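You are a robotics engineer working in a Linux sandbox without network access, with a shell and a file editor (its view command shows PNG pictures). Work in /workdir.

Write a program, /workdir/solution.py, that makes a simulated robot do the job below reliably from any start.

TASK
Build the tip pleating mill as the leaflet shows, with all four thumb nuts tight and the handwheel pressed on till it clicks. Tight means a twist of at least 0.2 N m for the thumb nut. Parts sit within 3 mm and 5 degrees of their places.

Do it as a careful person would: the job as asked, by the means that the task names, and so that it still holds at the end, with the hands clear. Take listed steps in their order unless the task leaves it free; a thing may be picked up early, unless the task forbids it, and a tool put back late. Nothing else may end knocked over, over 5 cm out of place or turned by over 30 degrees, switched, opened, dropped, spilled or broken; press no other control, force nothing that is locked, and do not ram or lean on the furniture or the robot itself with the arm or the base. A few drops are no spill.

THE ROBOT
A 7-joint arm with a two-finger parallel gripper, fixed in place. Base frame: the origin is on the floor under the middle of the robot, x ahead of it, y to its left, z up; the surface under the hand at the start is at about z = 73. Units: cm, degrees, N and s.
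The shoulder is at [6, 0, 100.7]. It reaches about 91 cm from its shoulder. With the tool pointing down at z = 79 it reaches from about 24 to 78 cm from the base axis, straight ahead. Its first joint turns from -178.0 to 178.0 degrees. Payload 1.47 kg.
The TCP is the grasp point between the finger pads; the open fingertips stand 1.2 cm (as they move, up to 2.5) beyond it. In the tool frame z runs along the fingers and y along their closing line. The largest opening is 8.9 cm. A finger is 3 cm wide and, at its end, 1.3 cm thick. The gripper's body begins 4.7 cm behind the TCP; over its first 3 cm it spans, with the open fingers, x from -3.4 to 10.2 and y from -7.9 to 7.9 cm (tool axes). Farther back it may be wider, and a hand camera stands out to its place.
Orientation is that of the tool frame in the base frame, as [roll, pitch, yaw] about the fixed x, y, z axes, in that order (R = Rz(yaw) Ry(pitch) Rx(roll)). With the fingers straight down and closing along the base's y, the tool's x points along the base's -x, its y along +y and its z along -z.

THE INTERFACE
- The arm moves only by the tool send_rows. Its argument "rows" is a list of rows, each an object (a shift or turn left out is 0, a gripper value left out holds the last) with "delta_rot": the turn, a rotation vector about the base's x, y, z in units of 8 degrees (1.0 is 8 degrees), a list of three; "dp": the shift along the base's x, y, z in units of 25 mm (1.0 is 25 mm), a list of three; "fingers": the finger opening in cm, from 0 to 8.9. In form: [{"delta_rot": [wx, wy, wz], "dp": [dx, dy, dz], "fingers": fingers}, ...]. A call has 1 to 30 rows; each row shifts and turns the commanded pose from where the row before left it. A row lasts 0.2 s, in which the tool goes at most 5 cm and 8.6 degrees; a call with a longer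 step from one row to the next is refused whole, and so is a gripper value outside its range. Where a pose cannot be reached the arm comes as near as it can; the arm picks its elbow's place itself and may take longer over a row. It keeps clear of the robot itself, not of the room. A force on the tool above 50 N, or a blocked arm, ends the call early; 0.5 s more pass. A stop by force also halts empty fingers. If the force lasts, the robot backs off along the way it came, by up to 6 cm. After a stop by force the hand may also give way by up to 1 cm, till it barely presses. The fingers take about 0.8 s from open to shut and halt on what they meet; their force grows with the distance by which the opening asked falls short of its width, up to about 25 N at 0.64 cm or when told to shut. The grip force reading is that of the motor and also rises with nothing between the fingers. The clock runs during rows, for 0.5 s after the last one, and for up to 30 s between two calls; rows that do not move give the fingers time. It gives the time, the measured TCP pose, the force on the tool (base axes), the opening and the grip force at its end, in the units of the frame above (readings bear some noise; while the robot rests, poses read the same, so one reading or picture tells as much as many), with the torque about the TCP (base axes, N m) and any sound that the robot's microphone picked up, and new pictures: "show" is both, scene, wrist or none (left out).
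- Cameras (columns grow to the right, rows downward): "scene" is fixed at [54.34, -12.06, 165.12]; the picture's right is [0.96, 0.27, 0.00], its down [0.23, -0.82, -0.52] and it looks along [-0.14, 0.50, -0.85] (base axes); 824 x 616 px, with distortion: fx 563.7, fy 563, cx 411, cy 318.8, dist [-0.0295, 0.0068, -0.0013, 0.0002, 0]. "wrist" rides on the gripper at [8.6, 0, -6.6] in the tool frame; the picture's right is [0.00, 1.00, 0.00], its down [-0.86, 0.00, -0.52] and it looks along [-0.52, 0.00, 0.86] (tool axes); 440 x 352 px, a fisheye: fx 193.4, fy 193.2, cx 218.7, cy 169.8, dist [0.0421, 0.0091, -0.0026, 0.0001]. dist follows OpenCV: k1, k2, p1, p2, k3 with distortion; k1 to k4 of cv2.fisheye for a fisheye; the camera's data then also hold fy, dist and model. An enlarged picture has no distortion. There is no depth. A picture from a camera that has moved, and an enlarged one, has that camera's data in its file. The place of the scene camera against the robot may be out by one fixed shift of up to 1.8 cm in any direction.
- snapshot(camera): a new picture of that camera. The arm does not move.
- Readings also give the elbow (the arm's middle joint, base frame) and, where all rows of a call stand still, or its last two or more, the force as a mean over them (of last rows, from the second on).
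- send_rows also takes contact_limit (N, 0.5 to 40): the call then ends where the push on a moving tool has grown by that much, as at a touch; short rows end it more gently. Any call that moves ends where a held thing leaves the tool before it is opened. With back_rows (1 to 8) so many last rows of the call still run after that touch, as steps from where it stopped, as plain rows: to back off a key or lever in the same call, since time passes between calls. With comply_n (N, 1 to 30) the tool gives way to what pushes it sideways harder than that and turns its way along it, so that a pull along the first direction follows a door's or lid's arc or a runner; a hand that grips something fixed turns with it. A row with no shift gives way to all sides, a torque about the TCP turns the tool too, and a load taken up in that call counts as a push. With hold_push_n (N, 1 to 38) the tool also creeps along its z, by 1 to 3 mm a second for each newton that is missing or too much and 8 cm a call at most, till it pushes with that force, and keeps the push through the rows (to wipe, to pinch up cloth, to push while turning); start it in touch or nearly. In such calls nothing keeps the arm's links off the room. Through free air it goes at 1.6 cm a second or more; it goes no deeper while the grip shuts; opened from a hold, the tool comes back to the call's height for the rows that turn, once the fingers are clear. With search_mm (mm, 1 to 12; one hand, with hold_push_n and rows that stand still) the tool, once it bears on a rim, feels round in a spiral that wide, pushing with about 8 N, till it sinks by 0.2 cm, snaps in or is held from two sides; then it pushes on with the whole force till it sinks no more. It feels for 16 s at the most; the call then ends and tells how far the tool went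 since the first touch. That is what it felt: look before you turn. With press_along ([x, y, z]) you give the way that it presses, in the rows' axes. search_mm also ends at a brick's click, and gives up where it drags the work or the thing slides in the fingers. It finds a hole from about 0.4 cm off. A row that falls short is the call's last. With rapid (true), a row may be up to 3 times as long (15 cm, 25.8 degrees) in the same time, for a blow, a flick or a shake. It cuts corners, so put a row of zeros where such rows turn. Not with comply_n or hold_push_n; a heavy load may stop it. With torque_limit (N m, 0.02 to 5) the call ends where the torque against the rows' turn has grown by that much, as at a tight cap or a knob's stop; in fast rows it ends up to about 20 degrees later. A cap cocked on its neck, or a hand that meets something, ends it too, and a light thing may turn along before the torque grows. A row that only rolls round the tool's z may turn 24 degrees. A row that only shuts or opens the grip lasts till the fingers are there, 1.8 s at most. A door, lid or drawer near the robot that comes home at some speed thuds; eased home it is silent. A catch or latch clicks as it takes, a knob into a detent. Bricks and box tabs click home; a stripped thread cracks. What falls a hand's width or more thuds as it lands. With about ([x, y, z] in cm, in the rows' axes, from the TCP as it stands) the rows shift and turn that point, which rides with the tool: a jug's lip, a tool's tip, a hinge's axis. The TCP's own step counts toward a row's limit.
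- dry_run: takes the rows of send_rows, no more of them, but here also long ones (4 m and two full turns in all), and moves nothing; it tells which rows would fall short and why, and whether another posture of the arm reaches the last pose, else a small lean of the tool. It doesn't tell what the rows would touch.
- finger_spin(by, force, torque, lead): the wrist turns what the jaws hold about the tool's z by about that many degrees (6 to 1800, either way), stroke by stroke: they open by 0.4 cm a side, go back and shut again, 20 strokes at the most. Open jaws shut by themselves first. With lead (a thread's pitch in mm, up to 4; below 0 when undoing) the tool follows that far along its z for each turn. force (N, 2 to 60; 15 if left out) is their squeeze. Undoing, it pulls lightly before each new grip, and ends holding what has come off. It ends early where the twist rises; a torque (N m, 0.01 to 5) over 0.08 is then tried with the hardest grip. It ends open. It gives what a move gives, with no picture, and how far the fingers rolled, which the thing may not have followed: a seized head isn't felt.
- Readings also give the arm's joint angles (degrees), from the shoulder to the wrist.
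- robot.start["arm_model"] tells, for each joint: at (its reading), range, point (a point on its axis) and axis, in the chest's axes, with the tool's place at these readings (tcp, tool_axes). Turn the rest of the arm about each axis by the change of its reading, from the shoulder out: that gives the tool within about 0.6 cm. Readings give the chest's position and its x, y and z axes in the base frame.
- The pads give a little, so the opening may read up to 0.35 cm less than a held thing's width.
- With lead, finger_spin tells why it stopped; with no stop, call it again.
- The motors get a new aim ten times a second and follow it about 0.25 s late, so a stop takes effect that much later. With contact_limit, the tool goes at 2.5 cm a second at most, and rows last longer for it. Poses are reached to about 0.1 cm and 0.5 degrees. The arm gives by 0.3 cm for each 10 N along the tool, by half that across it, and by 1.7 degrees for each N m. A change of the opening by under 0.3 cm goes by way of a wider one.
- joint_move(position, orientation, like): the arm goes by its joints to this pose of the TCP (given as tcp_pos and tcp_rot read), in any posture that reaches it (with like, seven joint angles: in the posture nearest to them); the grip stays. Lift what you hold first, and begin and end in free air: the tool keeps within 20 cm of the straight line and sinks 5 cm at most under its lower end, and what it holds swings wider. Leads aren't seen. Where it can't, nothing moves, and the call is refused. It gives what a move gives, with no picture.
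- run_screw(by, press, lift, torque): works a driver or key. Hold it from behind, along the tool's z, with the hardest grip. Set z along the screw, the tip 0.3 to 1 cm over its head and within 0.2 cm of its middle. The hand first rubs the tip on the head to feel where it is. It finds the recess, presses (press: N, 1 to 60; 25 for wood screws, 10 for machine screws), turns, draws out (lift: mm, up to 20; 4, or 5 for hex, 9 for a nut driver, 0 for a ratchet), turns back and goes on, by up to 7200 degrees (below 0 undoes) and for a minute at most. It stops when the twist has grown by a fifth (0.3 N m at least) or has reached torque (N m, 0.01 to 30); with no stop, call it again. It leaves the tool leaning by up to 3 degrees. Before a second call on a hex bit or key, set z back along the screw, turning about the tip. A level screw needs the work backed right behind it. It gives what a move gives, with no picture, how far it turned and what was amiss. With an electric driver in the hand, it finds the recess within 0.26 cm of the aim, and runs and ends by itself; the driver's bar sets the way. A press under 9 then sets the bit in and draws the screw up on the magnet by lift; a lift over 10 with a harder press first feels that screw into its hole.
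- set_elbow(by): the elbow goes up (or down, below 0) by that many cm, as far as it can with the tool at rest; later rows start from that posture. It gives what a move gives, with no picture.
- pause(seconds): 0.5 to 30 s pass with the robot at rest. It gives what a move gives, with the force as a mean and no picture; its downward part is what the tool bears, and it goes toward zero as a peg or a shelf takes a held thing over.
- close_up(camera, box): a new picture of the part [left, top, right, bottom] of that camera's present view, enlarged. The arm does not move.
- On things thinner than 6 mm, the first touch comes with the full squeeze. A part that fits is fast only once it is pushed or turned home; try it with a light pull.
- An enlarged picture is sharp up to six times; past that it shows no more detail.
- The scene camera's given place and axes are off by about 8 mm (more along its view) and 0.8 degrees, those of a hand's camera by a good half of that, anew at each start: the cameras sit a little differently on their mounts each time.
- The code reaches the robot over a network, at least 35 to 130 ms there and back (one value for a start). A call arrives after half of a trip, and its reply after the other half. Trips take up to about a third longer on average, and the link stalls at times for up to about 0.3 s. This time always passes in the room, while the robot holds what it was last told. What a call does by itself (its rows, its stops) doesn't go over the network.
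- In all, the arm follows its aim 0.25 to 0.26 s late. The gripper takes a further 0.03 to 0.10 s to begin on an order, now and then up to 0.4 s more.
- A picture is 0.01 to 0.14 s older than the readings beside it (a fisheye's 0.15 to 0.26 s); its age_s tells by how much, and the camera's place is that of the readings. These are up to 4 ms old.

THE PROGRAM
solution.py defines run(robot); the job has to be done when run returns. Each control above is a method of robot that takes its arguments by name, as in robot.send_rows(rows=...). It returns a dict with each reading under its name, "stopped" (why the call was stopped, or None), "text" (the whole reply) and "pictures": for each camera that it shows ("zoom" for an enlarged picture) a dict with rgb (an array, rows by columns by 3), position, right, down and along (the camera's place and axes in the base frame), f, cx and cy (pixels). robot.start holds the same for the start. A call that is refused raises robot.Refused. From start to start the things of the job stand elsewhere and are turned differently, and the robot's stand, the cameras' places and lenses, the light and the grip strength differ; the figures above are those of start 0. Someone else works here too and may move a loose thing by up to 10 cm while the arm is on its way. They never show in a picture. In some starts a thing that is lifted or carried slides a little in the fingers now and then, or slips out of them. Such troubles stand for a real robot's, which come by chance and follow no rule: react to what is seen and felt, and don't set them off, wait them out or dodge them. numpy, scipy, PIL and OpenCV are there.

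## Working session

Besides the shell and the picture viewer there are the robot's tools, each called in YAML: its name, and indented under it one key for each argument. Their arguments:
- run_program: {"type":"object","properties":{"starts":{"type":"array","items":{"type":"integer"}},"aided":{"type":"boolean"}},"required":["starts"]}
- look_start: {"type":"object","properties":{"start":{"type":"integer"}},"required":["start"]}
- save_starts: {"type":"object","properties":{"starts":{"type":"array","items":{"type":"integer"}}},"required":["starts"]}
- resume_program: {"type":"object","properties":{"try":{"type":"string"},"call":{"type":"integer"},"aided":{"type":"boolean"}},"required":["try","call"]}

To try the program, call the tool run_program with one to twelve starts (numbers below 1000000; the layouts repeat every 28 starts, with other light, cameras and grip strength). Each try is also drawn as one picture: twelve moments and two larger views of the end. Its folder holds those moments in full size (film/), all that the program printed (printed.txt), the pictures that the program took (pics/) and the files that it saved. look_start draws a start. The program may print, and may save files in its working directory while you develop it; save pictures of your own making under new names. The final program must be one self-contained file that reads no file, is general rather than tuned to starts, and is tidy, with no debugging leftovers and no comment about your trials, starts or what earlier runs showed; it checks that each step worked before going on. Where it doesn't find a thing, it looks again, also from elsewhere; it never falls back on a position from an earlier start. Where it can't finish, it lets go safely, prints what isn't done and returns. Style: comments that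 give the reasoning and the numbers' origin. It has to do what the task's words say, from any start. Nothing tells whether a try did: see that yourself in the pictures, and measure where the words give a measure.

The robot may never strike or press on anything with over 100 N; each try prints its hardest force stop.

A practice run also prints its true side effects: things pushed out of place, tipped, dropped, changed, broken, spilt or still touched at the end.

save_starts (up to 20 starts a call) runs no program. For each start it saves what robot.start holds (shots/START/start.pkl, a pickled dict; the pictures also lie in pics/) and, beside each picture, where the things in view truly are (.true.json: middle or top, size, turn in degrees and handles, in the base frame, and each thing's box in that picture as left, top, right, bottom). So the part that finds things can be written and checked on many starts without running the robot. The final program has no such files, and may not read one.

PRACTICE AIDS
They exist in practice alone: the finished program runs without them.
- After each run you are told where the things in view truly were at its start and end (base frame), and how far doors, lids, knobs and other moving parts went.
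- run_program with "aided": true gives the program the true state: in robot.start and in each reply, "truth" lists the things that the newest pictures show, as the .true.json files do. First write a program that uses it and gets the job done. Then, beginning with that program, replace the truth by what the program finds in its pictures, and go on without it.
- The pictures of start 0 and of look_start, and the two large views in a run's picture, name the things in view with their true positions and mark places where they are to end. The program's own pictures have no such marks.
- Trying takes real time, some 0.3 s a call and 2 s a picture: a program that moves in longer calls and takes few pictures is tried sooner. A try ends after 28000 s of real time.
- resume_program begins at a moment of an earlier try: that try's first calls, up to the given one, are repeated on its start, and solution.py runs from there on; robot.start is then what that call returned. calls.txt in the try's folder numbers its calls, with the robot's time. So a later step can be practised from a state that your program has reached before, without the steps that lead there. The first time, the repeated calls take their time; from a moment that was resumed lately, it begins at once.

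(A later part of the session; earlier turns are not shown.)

run_program:
  starts: [1,2,4,6,7,9]
  aided: true

```text
start 1: the program ran to its end; ended at 380 s after 207 calls; force stops 0; side effects: mill top on the floor; picture: runs/016_start1/film.png
truly, at the start (base frame, cm): brown bearing block middle [58.1, 48.0, 73.7], turned -137.0 degrees; brown bearing block middle [50.4, 22.8, 73.7], turned -104.0 degrees; white bearing block middle [61.0, 33.4, 74.5], turned 91.0 degrees; white bearing block middle [44.7, 34.5, 74.5], turned -95.0 degrees; blue bearing block middle [61.8, 23.3, 74.0], turned 158.0 degrees; blue bearing block middle [30.3, 28.7, 74.0], turned -30.0 degrees; steel roller middle [50.8, -11.7, 75.3], turned 4.0 degrees; brass roller middle [56.7, -9.8, 75.3], turned 4.0 degrees; feed guide middle [39.8, -16.9, 74.0], turned 38.0 degrees; catch tray middle [39.7, 19.9, 74.5], turned 67.0 degrees; handwheel middle [56.7, -22.2, 76.3], turned -176.0 degrees; thumb nut middle [35.1, -8.3, 73.7], turned 92.0 degrees; thumb nut middle [70.1, -29.6, 73.7], turned -73.0 degrees; thumb nut middle [63.9, -29.3, 73.7], turned 31.0 degrees; thumb nut middle [63.4, 2.2, 73.7], turned 162.0 degrees
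truly, at the end (base frame, cm): brown bearing block middle [44.0, 1.4, 77.3], turned -90.0 degrees; brown bearing block middle [44.0, 12.6, 77.3], turned -90.0 degrees; white bearing block middle [44.0, 1.4, 79.6], turned 90.0 degrees; white bearing block middle [44.0, 12.6, 79.6], turned -90.0 degrees; blue bearing block middle [43.9, 12.6, 82.1], turned 90.0 degrees; blue bearing block middle [2.7, 29.5, 1.0], turned 87.0 degrees; steel roller middle [44.0, 5.3, 78.1], turned 0.0 degrees; brass roller middle [44.0, 6.9, 81.1], turned 0.0 degrees; feed guide middle [37.7, -20.3, 74.0], turned 35.0 degrees; catch tray middle [40.5, 19.9, 74.5], turned 69.0 degrees; handwheel middle [56.6, -22.2, 76.3], turned -176.0 degrees; thumb nut middle [35.1, -8.3, 73.7], turned 92.0 degrees; thumb nut middle [70.1, -29.6, 73.7], turned -73.0 degrees; thumb nut middle [63.9, -29.3, 73.7], turned 31.0 degrees; thumb nut middle [63.4, 2.2, 73.7], turned 162.0 degrees; roller board middle [53.9, -13.5, 73.6], turned -86.0 degrees
Not done: a blue block is not to be found. Still to fit: blue block, thumb nut, thumb nut, thumb nut, thumb nut, handwheel, catch tray, feed guide
[198] survey scene missing ['blue block'] 0.2s
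[199] GO FAILED [12.2  -7.18 29.71] [12.46 -6.99 29.91] [-11.4, -32.7, 1.4, 136.8, 0.6, 76.2, -67.2]
[200] survey wrist missing ['blue block'] 0.4s
[201] GO FAILED [-39.16   4.28  28.54] [-39.24   4.05  28.31] [20.5, 16.2, 30.7, 97.7, -11.8, 48.7, -60.8]
[202] survey wrist missing ['blue block'] 0.2s
[203] GO FAILED [43.28 12.56 30.05] [43.5  12.89 29.91] [-30.9, 29.5, -7.2, 67.2, 3.4, 81.6, -70.8]
[204] survey wrist missing ['blue block'] 0.3s
[205] survey scene missing ['blue block'] 0.2s
steps 7 calls 207 real 516 cpu 43

start 2: the program ran to its end; ended at 283 s after 144 calls; force stops 0; side effects: none; picture: runs/016_start2/film.png
truly, at the start (base frame, cm): brown bearing block middle [56.0, 10.2, 73.7], turned 109.0 degrees; brown bearing block middle [69.0, 11.0, 73.7], turned 107.0 degrees; white bearing block middle [72.9, -2.0, 74.5], turned -176.0 degrees; white bearing block middle [63.6, 28.6, 74.5], turned -104.0 degrees; blue bearing block middle [44.1, 18.4, 74.0], turned 40.0 degrees; blue bearing block middle [41.6, 29.6, 74.0], turned 98.0 degrees; steel roller middle [61.7, -21.6, 75.3], turned 1.0 degrees; brass roller middle [67.7, -20.0, 75.3], turned 0.0 degrees; feed guide middle [54.2, -47.3, 74.0], turned 86.0 degrees; catch tray middle [54.8, 40.8, 74.5], turned 130.0 degrees; handwheel middle [67.0, -32.4, 76.3], turned -180.0 degrees; thumb nut middle [47.8, 8.9, 73.7], turned 116.0 degrees; thumb nut middle [81.9, -29.8, 73.7], turned -44.0 degrees; thumb nut middle [66.7, -7.0, 73.7], turned -26.0 degrees; thumb nut middle [42.1, -41.9, 73.7], turned 173.0 degrees
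truly, at the end (base frame, cm): brown bearing block middle [54.0, 2.6, 77.3], turned 90.0 degrees; brown bearing block middle [54.0, -8.7, 77.3], turned 90.0 degrees; white bearing block middle [72.9, -2.0, 74.5], turned -176.0 degrees; white bearing block middle [63.6, 28.6, 74.5], turned -104.0 degrees; blue bearing block middle [44.1, 18.4, 74.0], turned 40.0 degrees; blue bearing block middle [41.6, 29.6, 74.0], turned 98.0 degrees; steel roller middle [54.0, -4.4, 78.1], turned 0.0 degrees; brass roller middle [67.7, -20.0, 75.3], turned 0.0 degrees; feed guide middle [54.2, -47.3, 74.0], turned 86.0 degrees; handwheel middle [67.0, -32.4, 76.3], turned -180.0 degrees; thumb nut middle [47.8, 8.9, 73.7], turned 116.0 degrees; thumb nut middle [81.9, -29.8, 73.7], turned -44.0 degrees; thumb nut middle [66.7, -7.0, 73.7], turned -26.0 degrees; thumb nut middle [42.1, -41.9, 73.7], turned 173.0 degrees
Not done: a steel roller is not to be found. Still to fit: steel roller, white block, white block, brass roller, blue block, blue block, thumb nut, thumb nut, thumb nut, thumb nut, handwheel, catch tray, feed guide
[131] GO FAILED [-2.09 11.02 29.84] [-1.7  10.71 29.91] [14.5, 24.3, -20.8, 76.3, 8.3, 80.8, -72.7]
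[132] survey wrist missing ['steel roller'] 1.0s
[134] survey wrist missing ['steel roller'] 1.0s
[135] survey scene missing ['steel roller'] 0.9s
[137] survey wrist missing ['steel roller'] 0.8s
[139] survey wrist missing ['steel roller'] 1.1s
[141] survey wrist missing ['steel roller'] 0.8s
[142] survey scene missing ['steel roller'] 0.9s
steps 2 calls 144 real 375 cpu 51

start 4: the program ran to its end; ended at 334 s after 127 calls; force stops 0; side effects: none; picture: runs/016_start4/film.png
truly, at the start (base frame, cm): brown bearing block middle [24.5, 66.6, 73.7], turned -46.0 degrees; brown bearing block middle [59.3, 53.2, 73.7], turned 57.0 degrees; white bearing block middle [35.7, 51.2, 74.5], turned 128.0 degrees; white bearing block middle [40.7, 64.3, 74.5], turned 138.0 degrees; blue bearing block middle [33.7, 57.0, 74.0], turned 148.0 degrees; blue bearing block middle [27.7, 37.9, 74.0], turned -157.0 degrees; steel roller middle [62.2, 29.9, 75.3], turned 42.0 degrees; brass roller middle [65.7, 35.1, 75.3], turned 42.0 degrees; feed guide middle [82.2, 13.5, 74.0], turned -153.0 degrees; catch tray middle [23.2, 47.8, 74.5], turned 118.0 degrees; handwheel middle [73.3, 25.4, 76.3], turned -138.0 degrees; thumb nut middle [57.1, 6.3, 73.7], turned -49.0 degrees; thumb nut middle [37.0, 27.0, 73.7], turned -127.0 degrees; thumb nut middle [44.8, 21.2, 73.7], turned -104.0 degrees; thumb nut middle [52.1, 30.1, 73.7], turned -131.0 degrees
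truly, at the end (base frame, cm): brown bearing block middle [43.9, 40.1, 75.1], turned -26.0 degrees; brown bearing block middle [39.8, 43.5, 77.3], turned -45.0 degrees; white bearing block middle [35.7, 51.2, 74.5], turned 128.0 degrees; white bearing block middle [40.7, 64.3, 74.5], turned 138.0 degrees; blue bearing block middle [33.7, 57.0, 74.0], turned 148.0 degrees; blue bearing block middle [27.7, 37.9, 74.0], turned -157.0 degrees; steel roller middle [62.2, 29.9, 75.3], turned 42.0 degrees; brass roller middle [65.7, 35.1, 75.3], turned 42.0 degrees; feed guide middle [82.2, 13.5, 74.0], turned -153.0 degrees; catch tray middle [23.2, 47.8, 74.5], turned 118.0 degrees; handwheel middle [73.3, 25.4, 76.3], turned -138.0 degrees; thumb nut middle [57.1, 6.3, 73.7], turned -49.0 degrees; thumb nut middle [37.0, 27.0, 73.7], turned -127.0 degrees; thumb nut middle [44.8, 21.2, 73.7], turned -104.0 degrees; thumb nut middle [52.7, 26.5, 74.3], turned -154.0 degrees
Not done: a brown block would not go into its place. Still to fit: brown block, steel roller, white block, white block, brass roller, blue block, blue block, thumb nut, thumb nut, thumb nut, thumb nut, handwheel, catch tray, feed guide
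[118] NO PLAN brown block [0.11 0.2  2.09]
[120] survey wrist -brown[0. 0.] missing ['brown block'] 0.8s
[120] examine brown block False
[122] survey wrist missing ['brown block'] 0.7s
[123] survey scene +brown[0. 0.] missing - 1.0s
[123] NO PLAN brown block [0.11 0.2  2.09]
[125] survey wrist -brown[0. 0.] missing ['brown block'] 0.8s
[125] examine brown block False
steps 1 calls 127 real 519 cpu 186

start 6: the program ran to its end; ended at 620 s after 329 calls; force stops 0; side effects: none; picture: runs/016_start6/film.png
truly, at the start (base frame, cm): brown bearing block middle [24.4, 33.3, 73.7], turned -5.0 degrees; brown bearing block middle [34.1, 60.6, 73.7], turned -125.0 degrees; white bearing block middle [31.4, 53.8, 74.5], turned -92.0 degrees; white bearing block middle [12.9, 51.6, 74.5], turned -55.0 degrees; blue bearing block middle [28.6, 65.4, 74.0], turned 127.0 degrees; blue bearing block middle [34.5, 41.3, 74.0], turned -10.0 degrees; steel roller middle [65.4, 19.9, 75.3], turned 43.0 degrees; brass roller middle [68.7, 25.1, 75.3], turned 43.0 degrees; feed guide middle [45.6, 13.9, 74.0], turned -129.0 degrees; catch tray middle [26.9, 44.3, 74.5], turned 38.0 degrees; handwheel middle [76.5, 15.5, 76.3], turned -137.0 degrees; thumb nut middle [65.5, 37.8, 73.7], turned -175.0 degrees; thumb nut middle [49.5, 20.0, 73.7], turned 164.0 degrees; thumb nut middle [30.6, 25.8, 73.7], turned 24.0 degrees; thumb nut middle [54.4, 28.2, 73.7], turned -70.0 degrees
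truly, at the end (base frame, cm): brown bearing block middle [39.9, 36.5, 77.3], turned -45.0 degrees; brown bearing block middle [47.8, 28.6, 77.3], turned -45.0 degrees; white bearing block middle [39.9, 36.5, 79.6], turned 135.0 degrees; white bearing block middle [47.8, 28.6, 79.6], turned -45.0 degrees; blue bearing block middle [47.8, 28.5, 82.1], turned 135.0 degrees; blue bearing block middle [39.9, 36.5, 82.1], turned -45.0 degrees; steel roller middle [44.9, 31.4, 78.1], turned 45.0 degrees; brass roller middle [43.9, 32.5, 81.1], turned 45.0 degrees; feed guide middle [45.6, 13.9, 74.0], turned -129.0 degrees; catch tray middle [26.9, 44.3, 74.5], turned 38.0 degrees; handwheel middle [76.5, 15.5, 76.3], turned -137.0 degrees; thumb nut middle [37.9, 34.5, 84.4], turned 179.0 degrees; thumb nut middle [49.8, 30.6, 84.4], turned 165.0 degrees; thumb nut middle [34.4, 30.5, 74.9], turned 49.0 degrees; thumb nut middle [41.9, 38.5, 84.4], turned -71.0 degrees
Not done: a thumb nut would not go into its place. Still to fit: thumb nut, handwheel, catch tray, feed guide
[319] survey wrist missing ['thumb nut'] 0.3s
[320] survey scene +thumb[-15.   6.] missing - 0.2s
[322] survey wrist -thumb[-15.   6.] missing ['thumb nut'] 0.3s
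[322] examine thumb nut False
[324] survey wrist missing ['thumb nut'] 0.2s
[325] survey scene +thumb[-15.   6.] missing - 0.3s
[327] survey wrist -thumb[-15.   6.] missing ['thumb nut'] 0.4s
[327] examine thumb nut False
steps 11 calls 329 real 785 cpu 106

start 7: the program ran to its end; ended at 427 s after 223 calls; force stops 0; side effects: none; picture: runs/016_start7/film.png
truly, at the start (base frame, cm): brown bearing block middle [32.5, 15.1, 73.7], turned -139.0 degrees; brown bearing block middle [21.8, 32.8, 73.7], turned 47.0 degrees; white bearing block middle [9.6, 39.0, 74.5], turned 156.0 degrees; white bearing block middle [20.1, 48.4, 74.5], turned 44.0 degrees; blue bearing block middle [45.8, 46.9, 74.0], turned -61.0 degrees; blue bearing block middle [6.9, 52.8, 74.0], turned 26.0 degrees; steel roller middle [63.4, 15.6, 75.3], turned 41.0 degrees; brass roller middle [66.9, 20.7, 75.3], turned 41.0 degrees; feed guide middle [63.7, -3.3, 74.0], turned -75.0 degrees; catch tray middle [26.6, 56.0, 74.5], turned -141.0 degrees; handwheel middle [74.3, 10.8, 76.3], turned -139.0 degrees; thumb nut middle [41.2, 10.9, 73.7], turned 140.0 degrees; thumb nut middle [51.9, 5.9, 73.7], turned -23.0 degrees; thumb nut middle [30.4, 39.9, 73.7], turned -26.0 degrees; thumb nut middle [67.9, 31.2, 73.7], turned -149.0 degrees
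truly, at the end (base frame, cm): brown bearing block middle [44.2, 25.1, 77.3], turned 135.0 degrees; brown bearing block middle [36.3, 32.9, 77.3], turned 135.0 degrees; white bearing block middle [44.3, 25.1, 79.6], turned 135.0 degrees; white bearing block middle [36.3, 33.0, 79.6], turned -45.0 degrees; blue bearing block middle [45.8, 46.9, 74.0], turned -61.0 degrees; blue bearing block middle [6.9, 52.8, 74.0], turned 26.0 degrees; steel roller middle [41.4, 27.9, 78.1], turned 45.0 degrees; brass roller middle [40.3, 29.0, 81.1], turned 45.0 degrees; feed guide middle [63.7, -3.3, 74.0], turned -75.0 degrees; catch tray middle [26.6, 56.0, 74.5], turned -141.0 degrees; handwheel middle [74.3, 10.8, 76.3], turned -139.0 degrees; thumb nut middle [41.2, 10.9, 73.7], turned 140.0 degrees; thumb nut middle [51.9, 5.9, 73.7], turned -23.0 degrees; thumb nut middle [30.4, 39.9, 73.7], turned -26.0 degrees; thumb nut middle [67.9, 31.2, 73.7], turned -149.0 degrees
Not done: a brass roller is not to be found. Still to fit: brass roller, blue block, blue block, thumb nut, thumb nut, thumb nut, thumb nut, handwheel, catch tray, feed guide
[208] survey wrist missing ['brass roller'] 0.4s
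[210] survey wrist missing ['brass roller'] 0.5s
[212] survey wrist missing ['brass roller'] 0.4s
[213] survey scene missing ['brass roller'] 0.3s
[216] survey wrist missing ['brass roller'] 0.5s
[218] survey wrist missing ['brass roller'] 0.4s
[220] survey wrist missing ['brass roller'] 0.5s
[221] survey scene missing ['brass roller'] 0.3s
steps 5 calls 223 real 580 cpu 68

start 9: the program ran to its end; ended at 561 s after 141 calls; force stops 0; side effects: none; picture: runs/016_start9/film.png
truly, at the start (base frame, cm): brown bearing block middle [30.8, 43.6, 73.7], turned -49.0 degrees; brown bearing block middle [24.2, 54.3, 73.7], turned -28.0 degrees; white bearing block middle [20.0, 40.4, 74.5], turned -81.0 degrees; white bearing block middle [42.0, 53.1, 74.5], turned 56.0 degrees; blue bearing block middle [35.7, 59.6, 74.0], turned 141.0 degrees; blue bearing block middle [30.0, 71.3, 74.0], turned 116.0 degrees; steel roller middle [59.9, 22.6, 75.3], turned 34.0 degrees; brass roller middle [64.0, 27.2, 75.3], turned 34.0 degrees; feed guide middle [64.5, 0.3, 74.0], turned -8.0 degrees; catch tray middle [24.4, 31.9, 74.5], turned 123.0 degrees; handwheel middle [70.2, 16.5, 76.3], turned -146.0 degrees; thumb nut middle [56.2, 12.2, 73.7], turned -43.0 degrees; thumb nut middle [34.6, 39.0, 73.7], turned 163.0 degrees; thumb nut middle [44.9, 17.5, 73.7], turned -102.0 degrees; thumb nut middle [80.8, 28.1, 73.7], turned 2.0 degrees
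truly, at the end (base frame, cm): brown bearing block middle [39.9, 36.5, 77.3], turned -45.0 degrees; brown bearing block middle [45.6, 30.9, 74.9], turned -41.0 degrees; white bearing block middle [20.0, 40.4, 74.5], turned -81.0 degrees; white bearing block middle [42.0, 53.1, 74.5], turned 56.0 degrees; blue bearing block middle [35.7, 59.6, 74.0], turned 141.0 degrees; blue bearing block middle [30.0, 71.3, 74.0], turned 116.0 degrees; steel roller middle [59.9, 22.6, 75.3], turned 34.0 degrees; brass roller middle [64.0, 27.2, 75.3], turned 34.0 degrees; feed guide middle [64.5, 0.3, 74.0], turned -8.0 degrees; catch tray middle [24.4, 31.9, 74.5], turned 123.0 degrees; handwheel middle [70.2, 16.5, 76.3], turned -146.0 degrees; thumb nut middle [56.2, 12.2, 73.7], turned -43.0 degrees; thumb nut middle [34.6, 39.0, 73.7], turned 163.0 degrees; thumb nut middle [44.9, 17.5, 73.7], turned -102.0 degrees; thumb nut middle [80.8, 28.1, 73.7], turned 2.0 degrees
Not done: a brown block would not go into its place. Still to fit: brown block, steel roller, white block, white block, brass roller, blue block, blue block, thumb nut, thumb nut, thumb nut, thumb nut, handwheel, catch tray, feed guide
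[121] NO PLAN brown block [2.39 0.08 1.09]
[124] NO PLAN brown block [2.41 0.12 1.12]
[127] NO PLAN brown block [2.38 0.1  1.11]
[130] NO PLAN brown block [2.4  0.1  1.09]
[130] NO PLAN brown block [2.4  0.1  1.09]
[133] NO PLAN brown block [2.39 0.09 1.1 ]
[136] NO PLAN brown block [2.41 0.1  1.12]
[139] NO PLAN brown block [2.4  0.11 1.11]
steps 1 calls 141 real 846 cpu 443
```

```bash
cd /workdir && ls && wc -l src/*.py && cat build.sh && ls runs | tail -20
```

```text
__pycache__
build.sh
dev
pics
runs
shots
solution.py
src
src_v1
start0
  225 src/10_geometry.py
  172 src/20_kit.py
  146 src/30_views.py
  180 src/40_arm.py
  185 src/50_finding.py
  201 src/55_bench.py
  169 src/60_planning.py
  192 src/65_looking.py
  299 src/70_job.py
 1769 total
cd /workdir; if [ "$1" = final ]; then cat src/*.py > solution.py; else cat src/*.py dev/hooks.py | sed "s/@DROP@/${1:-0}/" > solution.py; fi; python -m py_compile solution.py
009_start0
010_start0
011_start0
011_start15
011_start3
012_start0
013_start0
014_start0
015_start0
015_start11
015_start17
015_start3
015_start5
015_start8
016_start1
016_start2
016_start4
016_start6
016_start7
016_start9
```

```bash
cd /workdir && cat src/10_geometry.py src/20_kit.py
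```

```text
import contextlib
import functools
import itertools

import cv2
import numpy as np
from scipy import fft
from scipy.ndimage import maximum_filter1d
from scipy.spatial.transform import Rotation

# ----------------------------------------------------------------------------
# Poses and solids.  Lengths are in cm; a pose is a 4 x 4 matrix.
# ----------------------------------------------------------------------------
EX, EY, EZ = np.eye(3)


def unit(v):
    return v / np.maximum(np.linalg.norm(v, axis=-1, keepdims=True), 1e-12)


def turn(axis, degrees):
    return cv2.Rodrigues(np.radians(degrees) * unit(np.asarray(axis, float)))[0]


def turn_vector(R):
    """The rotation vector of R, in degrees."""
    return Rotation.from_matrix(R).as_rotvec(degrees=True)


def pose(p=(0, 0, 0), R=np.eye(3)):
    T = np.eye(4)
    T[:3, :3], T[:3, 3] = R, p
    return T


def flat_pose(x, y, z, yaw):
    return pose((x, y, z), turn(EZ, yaw))


def inverse(T):
    return pose(-T[:3, :3].T @ T[:3, 3], T[:3, :3].T)


def apply(T, points):
    return np.asarray(points, float) @ T[:3, :3].T + T[:3, 3]


def shifted(T, by):
    return pose(T[:3, 3] + by, T[:3, :3])


def bearing(v):
    return float(np.degrees(np.arctan2(v[1], v[0])))


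def heading(degrees):
    return np.array([np.cos(np.radians(degrees)), np.sin(np.radians(degrees)), 0.0])


def wrap(degrees):
    return (degrees + 180.0) % 360.0 - 180.0


def angle_apart(A, B):
    """The turn between two poses (or between many), in degrees."""
    return np.degrees(np.arccos(np.clip(((A * B)[..., :3, :3].sum((-1, -2)) - 1) / 2, -1, 1)))


def angle_between(a, b):
    return float(np.degrees(np.arccos(np.clip(unit(a) @ unit(b), -1, 1))))


class Box:
    """A box between two corners, along the axes of its owner."""

    def __init__(self, lo, hi):
        lo, hi = np.minimum(lo, hi).astype(float), np.maximum(lo, hi).astype(float)
        self.mid, self.half = (lo + hi) / 2, (hi - lo) / 2

    def distance(self, p):
        d = np.abs(p - self.mid) - self.half
        return np.linalg.norm(np.maximum(d, 0), axis=-1) + np.minimum(d.max(-1), 0)

    def hides(self, eye, p, grow):
        """Which of the sight lines from eye to the points p pass through it."""
        d = p - eye
        d = np.where(np.abs(d) < 1e-9, 1e-9, d)
        a, b = (self.mid - self.half - grow - eye) / d, (self.mid + self.half + grow - eye) / d
        return np.maximum(np.minimum(a, b).max(-1), 0) < np.minimum(np.maximum(a, b).min(-1), 1)

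    def corners(self):
        return self.mid + self.half * np.array(list(itertools.product((-1, 1), repeat=3)))

    def skin(self, step):
        grid = np.stack(np.meshgrid(*[np.linspace(-h, h, int(2 * h / step) + 2) for h in self.half]), -1).reshape(-1, 3)
        return self.mid + grid[(np.abs(grid) > self.half - 1e-6).any(1)]

    def edges(self, eye, step):
        out = []
        for k in range(3):
            i, j = (k + 1) % 3, (k + 2) % 3
            for si, sj in itertools.product((-1, 1), repeat=2):
                a = self.mid.copy()
                a[i] += si * self.half[i]
                a[j] += sj * self.half[j]
                if si * (eye[i] - a[i]) > 0 or sj * (eye[j] - a[j]) > 0:
                    along = np.eye(3)[k] * self.half[k]
                    out.append(line(a - along, a + along, step))
        return out


class Rod:
    """A cylinder along axis 0, 1 or 2 of its owner, from lo to hi on that axis."""

    def __init__(self, axis, at, radius, lo, hi):
        self.k, self.others = axis, [i for i in range(3) if i != axis]
        self.radius, self.half = radius, abs(hi - lo) / 2
        self.mid = np.zeros(3)
        self.mid[self.others], self.mid[axis] = at, (lo + hi) / 2

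    def distance(self, p):
        q = p - self.mid
        a, b = np.linalg.norm(q[..., self.others], axis=-1) - self.radius, np.abs(q[..., self.k]) - self.half
        return np.hypot(np.maximum(a, 0), np.maximum(b, 0)) + np.minimum(np.maximum(a, b), 0)

    def hides(self, eye, p, grow):
        o, d = eye - self.mid, p - eye
        d = np.where(np.abs(d) < 1e-9, 1e-9, d)
        o2, d2 = o[self.others], d[:, self.others]
        a, b = (d2 * d2).sum(1), d2 @ o2
        disc = b * b - a * (o2 @ o2 - (self.radius + grow) ** 2)
        root = np.sqrt(np.maximum(disc, 0))
        s, t = (-self.half - grow - o[self.k]) / d[:, self.k], (self.half + grow - o[self.k]) / d[:, self.k]
        enter = np.maximum(np.maximum((-b - root) / a, np.minimum(s, t)), 0)
        leave = np.minimum(np.minimum((-b + root) / a, np.maximum(s, t)), 1)
        return (disc > 0) & (enter < leave)

    def corners(self):
        axis = np.eye(3)[self.k]
        return np.vstack([ring(self.mid + s * self.half * axis, self.k, self.radius, self.radius * 0.39)[0]
                          for s in (-1, 1)])

    def skin(self, step):
        rings = [(h, self.radius) for h in np.linspace(-self.half, self.half, int(2 * self.half / step) + 2)]
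        rings += [(h, r) for h in (-self.half, self.half) for r in np.arange(0, self.radius, step)]
        return np.vstack([ring(self.mid + h * np.eye(3)[self.k], self.k, r, step)[0] for h, r in rings])

    def edges(self, eye, step):
        axis, o = np.eye(3)[self.k], eye - self.mid
        across = o - o[self.k] * axis
        far = np.linalg.norm(across)
        out = []
        for s in (-1, 1):
            centre = self.mid + s * self.half * axis
            p, t = ring(centre, self.k, self.radius, step)
            seen = (((eye - p) * (p - centre)).sum(1) > 0) | (s * o[self.k] > self.half)
            out.append((p[seen], t[seen]))
            if far > self.radius * 1.05:
                c = self.radius / far
                side = self.radius * (c * unit(across) + s * np.sqrt(1 - c * c) * np.cross(axis, unit(across)))
                out.append(line(self.mid + side - self.half * axis, self.mid + side + self.half * axis, step))
        return out


def line(a, b, step):
    """Points along a straight edge, and their tangents."""
    a, b = np.asarray(a, float), np.asarray(b, float)
    n = max(1, int(round(np.linalg.norm(b - a) / step)))
    return a + np.outer((np.arange(n) + 0.5) / n, b - a), np.tile(unit(b - a), (n, 1))


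def ring(centre, axis, radius, step):
    """Points along a round edge, and their tangents."""
    n = max(12, int(round(2 * np.pi * radius / step)))
    a = 2 * np.pi * np.arange(n) / n
    u, v = np.eye(3)[(axis + 1) % 3], np.eye(3)[(axis + 2) % 3]
    return (centre + radius * (np.outer(np.cos(a), u) + np.outer(np.sin(a), v)),
            np.outer(-np.sin(a), u) + np.outer(np.cos(a), v))


def rim(centre, axis, side, radius):
    """A mark: the rim of a hole in the face that looks along side * axis."""
    return (*ring(np.array(centre, float), axis, radius, 0.08), side * np.eye(3)[axis])


class Shape:
    """A thing as solids, less its grooves, with marks on its faces.

    A mark is (points, tangents, the face's normal).  Solids in `plain` hide and
    block, but have no edges to be fitted.
    """

    def __init__(self, solids, marks=(), grooves=(), plain=()):
        self.solids, self.marks, self.grooves = list(solids), list(marks), list(grooves)
        self.all = self.solids + list(plain)
        self.hulls = [s.corners() for s in self.all]
        self.corners = np.vstack(self.hulls)
        self.mid = (self.corners.min(0) + self.corners.max(0)) / 2
        self.size = np.linalg.norm(self.corners - self.mid, axis=1).max()

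    @functools.lru_cache(None)
    def skin(self, step):
        """Points all over its surface, no more than `step` apart."""
        return np.vstack([s.skin(step) for s in self.all])

    def distance(self, p):
        return np.min([s.distance(p) for s in self.all], axis=0)

    def apart(self, A, B):
        """The farthest that a point of it moves between two poses."""
        return np.linalg.norm(apply(A, self.corners) - apply(B, self.corners), axis=1).max()

    def hides(self, eye, p, grow):
        return np.any([s.hides(eye, p, grow) for s in self.all], axis=0)

    def edges(self, eye, step):
        """Points and tangents of the edges that are seen from eye (own axes)."""
        out = [e for s in self.solids for e in s.edges(eye, step)]
        for groove in self.grooves:
            out = [(p[groove.distance(p) > 0.1], t[groove.distance(p) > 0.1]) for p, t in out]
        marks = [mark for mark in self.marks if unit(eye - mark[0][0]) @ mark[2] > 0.25]
        p, t = (np.vstack([e[k] for e in out + marks]) for k in (0, 1))
        # A mark may lie a little under its face, which then must not hide it.
        keep = ~self.hides(eye, np.vstack([e[0] for e in out] + [m[0] + 0.15 * m[2] for m in marks]), -0.01)
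        return p[keep], t[keep]


# ----------------------------------------------------------------------------
# The kit and the hand.  All sizes were measured in enlarged pictures from
# several sides.  The mill's axes: z up from the bench, x along the rollers
# toward the handwheel, y from the feed guide toward the catch tray.
# ----------------------------------------------------------------------------
BENCH_HEIGHT = 73.0         # as the task gives it; checked with the hand camera
SIDES = (-1, 1)
STUD_X, STUD_Y, STUD_TOP = 5.6, 2.8, 11.35
PLATE_TOP, PLINTH_TOP, POST_TOP, PIN_TOP = 1.2, 3.6, 6.05, 7.15
STUDS = [(i * STUD_X, j * STUD_Y) for j in SIDES[::-1] for i in SIDES]
POSTS = [(-1.9, -5.2), (-1.9, -8.8)]
SHAFT_END = 10.0

WOOD_TINT = ((-0.07, 0.07), (-0.09, 0.09), (-0.8, 0.5))      # see TopView for what a tint is
UPRIGHT = np.eye(3)


class Pinch:
    """Two faces to grip by: their middle, the closing axis, their distance, how far the
    fingertips may go past the middle, and how much less this hold is liked than the best."""

    def __init__(self, middle, axis, width, depths=(1.0, 0.6, 0.3, 0.0), cost=0.0):
        self.middle, self.axis, self.width, self.depths, self.cost = np.array(middle, float), axis, width, depths, cost


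class Kind:
    """A kind of thing.

    alike: the turns (about `pivot`) that leave it as it was.  rests: the ways that it can lie,
    first the one it has in the mill.  sway: the tilt from which it still falls back into each.
    """

    def __init__(self, name, shape, tint, pinches=(), alike=(UPRIGHT,), pivot=(0, 0, 0), rests=(UPRIGHT,), sway=(0,)):
        self.name, self.shape, self.tint, self.pinches, self.sway = name, shape, tint, pinches, np.array(sway)
        self.alike = np.array([pose(pivot, R) @ inverse(pose(pivot)) for R in alike])
        self.rests = [pose((0, 0, -(shape.corners @ R[2]).min()), R) for R in rests]
        self.ups = np.array([(rest @ self.alike)[:, 2, :3] for rest in self.rests])     # the vertical in its axes

    def nearest_rest(self, T):
        """Which of its rests a pose (or each of many) is nearest to, and the tilt from it."""
        cosines = np.einsum("...i,rai->...ra", T[..., 2, :3], self.ups).max(-1)
        return cosines.argmax(-1), np.degrees(np.arccos(np.clip(cosines.max(-1), -1, 1)))

    def settled(self, T, level):
        """The pose that it falls into from T, on a surface at that level."""
        ups = self.ups.reshape(-1, 3) @ T[:3, :3].T
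        up = ups[ups[:, 2].argmax()]
        T = moved(T, [swing(unit(np.cross(up, EZ)), apply(T, self.shape.mid))], [np.radians(angle_between(up, EZ))])
        return shifted(T, (level - apply(T, self.shape.corners)[:, 2].min()) * EZ)


def round_about(axis):
    return [turn(axis, a) for a in range(0, 360, 15)]


def block_kind(name, height, grooves, tint):
    """A bearing block along y, standing on z = 0, with its two holes and its half bearings."""
    body = Box((-0.89, -3.79, 0), (0.89, 3.79, height))
    marks = [rim((0, s * STUD_Y, z), 2, side, 0.34) for s in SIDES for z, side in ((0.12, -1), (height - 0.12, 1))]
    for z, s in itertools.product(grooves, SIDES):
        p, t, normal = rim((s * 0.89, 0, z), 0, s, 0.53)
        within = body.distance(p) < 1e-6
        marks += [(p[within], t[within], normal),
                  (*line((-0.89, s * 0.53, z), (0.89, s * 0.53, z), 0.12), EZ if z else -EZ)]
    shape = Shape([body], marks, [Rod(0, (0, z), 0.53, -1, 1) for z in grooves])
    middle, alike, rests = (0, 0, height / 2), [UPRIGHT, turn(EZ, 180)], [UPRIGHT, turn(EY, 90)]
    if len(grooves) == 2:
        alike += [turn(EX, 180), turn(EY, 180)]
    else:
        rests += [turn(EY, 180)]
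    pinches = [Pinch(middle, 0, 1.8), Pinch(middle, 1, 7.6, cost=1.5), Pinch(middle, 2, height, cost=1.0)]
    sway = [30, 30, 30] if height < 2.5 else [15, 30]       # it topples at atan(width / height)
    return Kind(name, shape, tint, pinches, alike, middle, rests, sway)


def roller_kind(name, right_end, tint):
    shape = Shape([Rod(0, (0, 0), 1.5, -3, 3), Rod(0, (0, 0), 0.8, -4.5, 4.5), Rod(0, (0, 0), 0.49, -6.83, right_end)])
    ends = [UPRIGHT, turn(EZ, 180)] if right_end == 6.83 else [UPRIGHT]
    return Kind(name, shape, tint, [Pinch((0, 0, 0), 1, 2.95, (1.0, 0.7))], [E @ R for E in ends for R in round_about(EX)])


BASE = Kind("base", Shape(
    [Box((-7.95, -11.45, 0), (7.95, 10.95, PLATE_TOP)), Box((1.42, -7.78, PLATE_TOP), (2.38, -6.22, POST_TOP))]
    + [Box((s * 4.53, -3.96, PLATE_TOP), (s * 6.67, 3.96, PLINTH_TOP)) for s in SIDES]
    + [Box((s * 2.96, 4.28, PLATE_TOP), (s * 3.24, 10.12, 1.88)) for s in SIDES]
    + [Box((s * 1.0, y, PLATE_TOP), (s * 2.96, y + 0.28, 1.88)) for s in SIDES for y in (4.28, 9.84)]
    + [Rod(2, at, 0.29, PLINTH_TOP, STUD_TOP) for at in STUDS]
    + [Rod(2, at, 0.79, PLATE_TOP, POST_TOP) for at in POSTS]
    + [Rod(2, at, 0.29, POST_TOP, PIN_TOP) for at in POSTS]), ((-0.4, -0.08), (-0.55, -0.15), (-1.8, -0.35)))
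UPRIGHTS = Shape(BASE.shape.solids[1:])
BOARD = Kind("board", Shape([Box((-11.5, -6, 0), (11.5, 6, 0.75))]), ((0.0, 0.22), (-0.22, 0.08), (-1.6, -0.4)))

BROWN = block_kind("brown block", 1.5, [1.5], ((0.1, 0.45), (0.2, 1.1), (-1.5, -0.2)))
WHITE = block_kind("white block", 3.0, [0, 3.0], ((-0.25, -0.03), (-0.35, -0.09), (-0.6, 0.7)))
BLUE = block_kind("blue block", 2.0, [0], ((-1.3, -0.27), (-1.4, -0.48), (-1.8, 0.2)))
STEEL = roller_kind("steel roller", 9.94, ((-0.3, -0.03), (-0.42, -0.13), (-1.5, 0.7)))
BRASS = roller_kind("brass roller", 6.83, ((-0.07, 0.36), (0.25, 1.7), (-1.8, 0.5)))
NUT = Kind("thumb nut",
           Shape([Rod(2, (0, 0), 1.26, 0.38, 1.5)], [rim((0, 0, 1.5), 2, 1, 0.33), rim((0, 0, 0), 2, -1, 0.7)],
                 plain=[Rod(2, (0, 0), 0.7, 0, 0.38)]),
           ((-0.35, 0.03), (-0.55, -0.08), (-2.8, -0.45)),
           [Pinch((0, 0, 0.94), 0, 2.58, (0.6, 0.3)), Pinch((0, 0, 0.6), 0, 2.58, (0.6, 0.3), cost=1.5),
            Pinch((0, 0, 0.75), 2, 1.5, (1.0, 0.6), cost=1.0)],
           round_about(EZ), rests=[UPRIGHT, turn(EX, 90), turn(EX, 180)], sway=[30, 15, 30])
WHEEL = Kind("handwheel",
             Shape([Rod(0, (0, 0), 2.49, 0, 1.38), Rod(0, (0, 0), 2.41, 1.38, 1.78)],
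                   [rim((0, 0, 0), 0, -1, 0.67)], plain=[Rod(0, (0, 0), 1.7, 1.78, 2.08)]),
             ((0.62, 2.5), (-0.5, 0.22), (-2.6, -0.1)),
             [Pinch((0.7, 0, 0), 1, 5.0, (1.0, 0.7)), Pinch((1.2, 0, 0), 1, 5.0, (0.7, 0.4), cost=2.0)],
             round_about(EX), rests=[UPRIGHT, turn(EY, -90), turn(EY, 90)], sway=[0, 30, 30])
TRAY = Kind("catch tray",
            Shape([Box((s * 2.77, -2.2, 0), (s * 2.51, 2.2, 3)) for s in SIDES]
                  + [Box((-2.5, s * 2.47, 0), (2.5, s * 2.21, 3)) for s in SIDES],
                  plain=[Box((-2.6, -2.3, 0), (2.6, 2.3, 0.25))]),
            ((0.27, 1.0), (0.25, 1.9), (-1.8, 0.1)), [Pinch((0, 0, 1.8), 0, 5.55), Pinch((0, 0, 1.8), 1, 4.95)],
            [UPRIGHT, turn(EZ, 180)], rests=[UPRIGHT, turn(EX, 90), turn(EY, 90), turn(EX, 180)],
            sway=[45, 15, 15, 30])
GUIDE = Kind("feed guide",
             Shape([Box((-2.8, -4.2, 0), (2.8, 4.2, 0.48)), Box((-1.09, -4.2, 0.48), (-0.31, 2.96, 2.07))],
                   [rim((-1.92, y, z), 2, side, 0.4) for y in (1.0, -2.6) for z, side in ((0, -1), (0.48, 1))]),
             ((-0.08, 0.18), (0.35, 2.2), (-0.7, 0.5)),
             [Pinch((-0.7, -0.6, 1.65), 0, 0.8), Pinch((-0.7, -0.62, 1.5), 1, 7.16, cost=1.5),
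              Pinch((0, 0, 0.6), 1, 8.4, cost=4.0)],
             # Upside down it lies on its rib and on one of its long edges.
             rests=[UPRIGHT, turn(EY, 180 - 27), turn(EY, 180 + 43)], sway=[70, 0, 0])

# The leaflet's steps in their order: what goes where in the mill's axes.
SHAFT_HEIGHT = 5.1
STEPS = ([(BROWN, (s * STUD_X, 0, PLINTH_TOP)) for s in SIDES] + [(STEEL, (0, 0, SHAFT_HEIGHT))]
         + [(WHITE, (s * STUD_X, 0, SHAFT_HEIGHT)) for s in SIDES] + [(BRASS, (0, 0, 8.1))]
         + [(BLUE, (s * STUD_X, 0, 8.1)) for s in SIDES] + [(NUT, (*at, 10.1)) for at in STUDS]
         + [(WHEEL, (8.6, 0, SHAFT_HEIGHT)), (TRAY, (0, 7.2, PLATE_TOP)), (GUIDE, (0, -6.2, POST_TOP))])

WIDEST = 8.9
# The hand camera's place in the tool frame, as the pictures' data give it.
CAMERA = pose((8.63, 0, -6.62), np.column_stack([EY, unit(np.array([-0.8562, 0, -0.5167])),
                                                 unit(np.array([-0.5167, 0, 0.8562]))]))


def tip_length(opening):
    """How far the fingertips stand beyond the TCP: they swing on 5.5 cm links (fitted to touches of the bench)."""
    return np.sqrt(5.5 ** 2 - (opening / 2 - 0.9) ** 2) - 2.98


def finger_solids(opening, tip):
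    h = opening / 2
    out = []
    for s in SIDES:
        out += [Box((-1.55, s * h, tip - 4.7), (1.55, s * (h + 0.75), tip)),                  # pad
                Box((-0.85, s * (h + 0.7), tip - 4.7), (0.85, s * (h + 1.4), tip - 1.0)),     # its backing
                Box((-1.45, s * min(h + 0.2, 3.0), -4.7), (1.45, s * (h + 1.6), tip - 4.0)),  # inner link
                Box((-1.1, s * (h + 1.4), -4.9), (1.1, s * (h + 3.3), min(tip - 4.9, -3.0)))]  # knuckle
    return out


HAND_BODY = [Box((-2.9, -5.3, -7.5), (2.9, 5.3, -4.7)), Box((-3.9, -5.3, -16), (3.9, 5.3, -7.5)),
             Box((-0.7, -8.7, -9.5), (0.7, 8.7, -4.7)), Box((-5.8, -1.8, -12.5), (-3, 1.8, -7.5)),
             Box((-4.6, -4.6, -30), (4.6, 4.6, -16))]
CAMERA_BODY = [Box((7.5, -1.4, -10.5), (11.2, 1.4, -6.4)), Box((3, -0.7, -13.5), (8.5, 0.7, -8.8))]


@functools.lru_cache(None)
def hand_shape(width, play=0.0):
    """The hand round a thing of that width, the fingers opened by `play` but as long as when shut on it."""
    return Shape(finger_solids(min(width + play, WIDEST), tip_length(width)) + HAND_BODY + CAMERA_BODY)


def hand_screen(opening):
    """What of the hand stands in the hand camera's view."""
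    return Shape(finger_solids(opening, tip_length(opening)) + HAND_BODY[:3])
```

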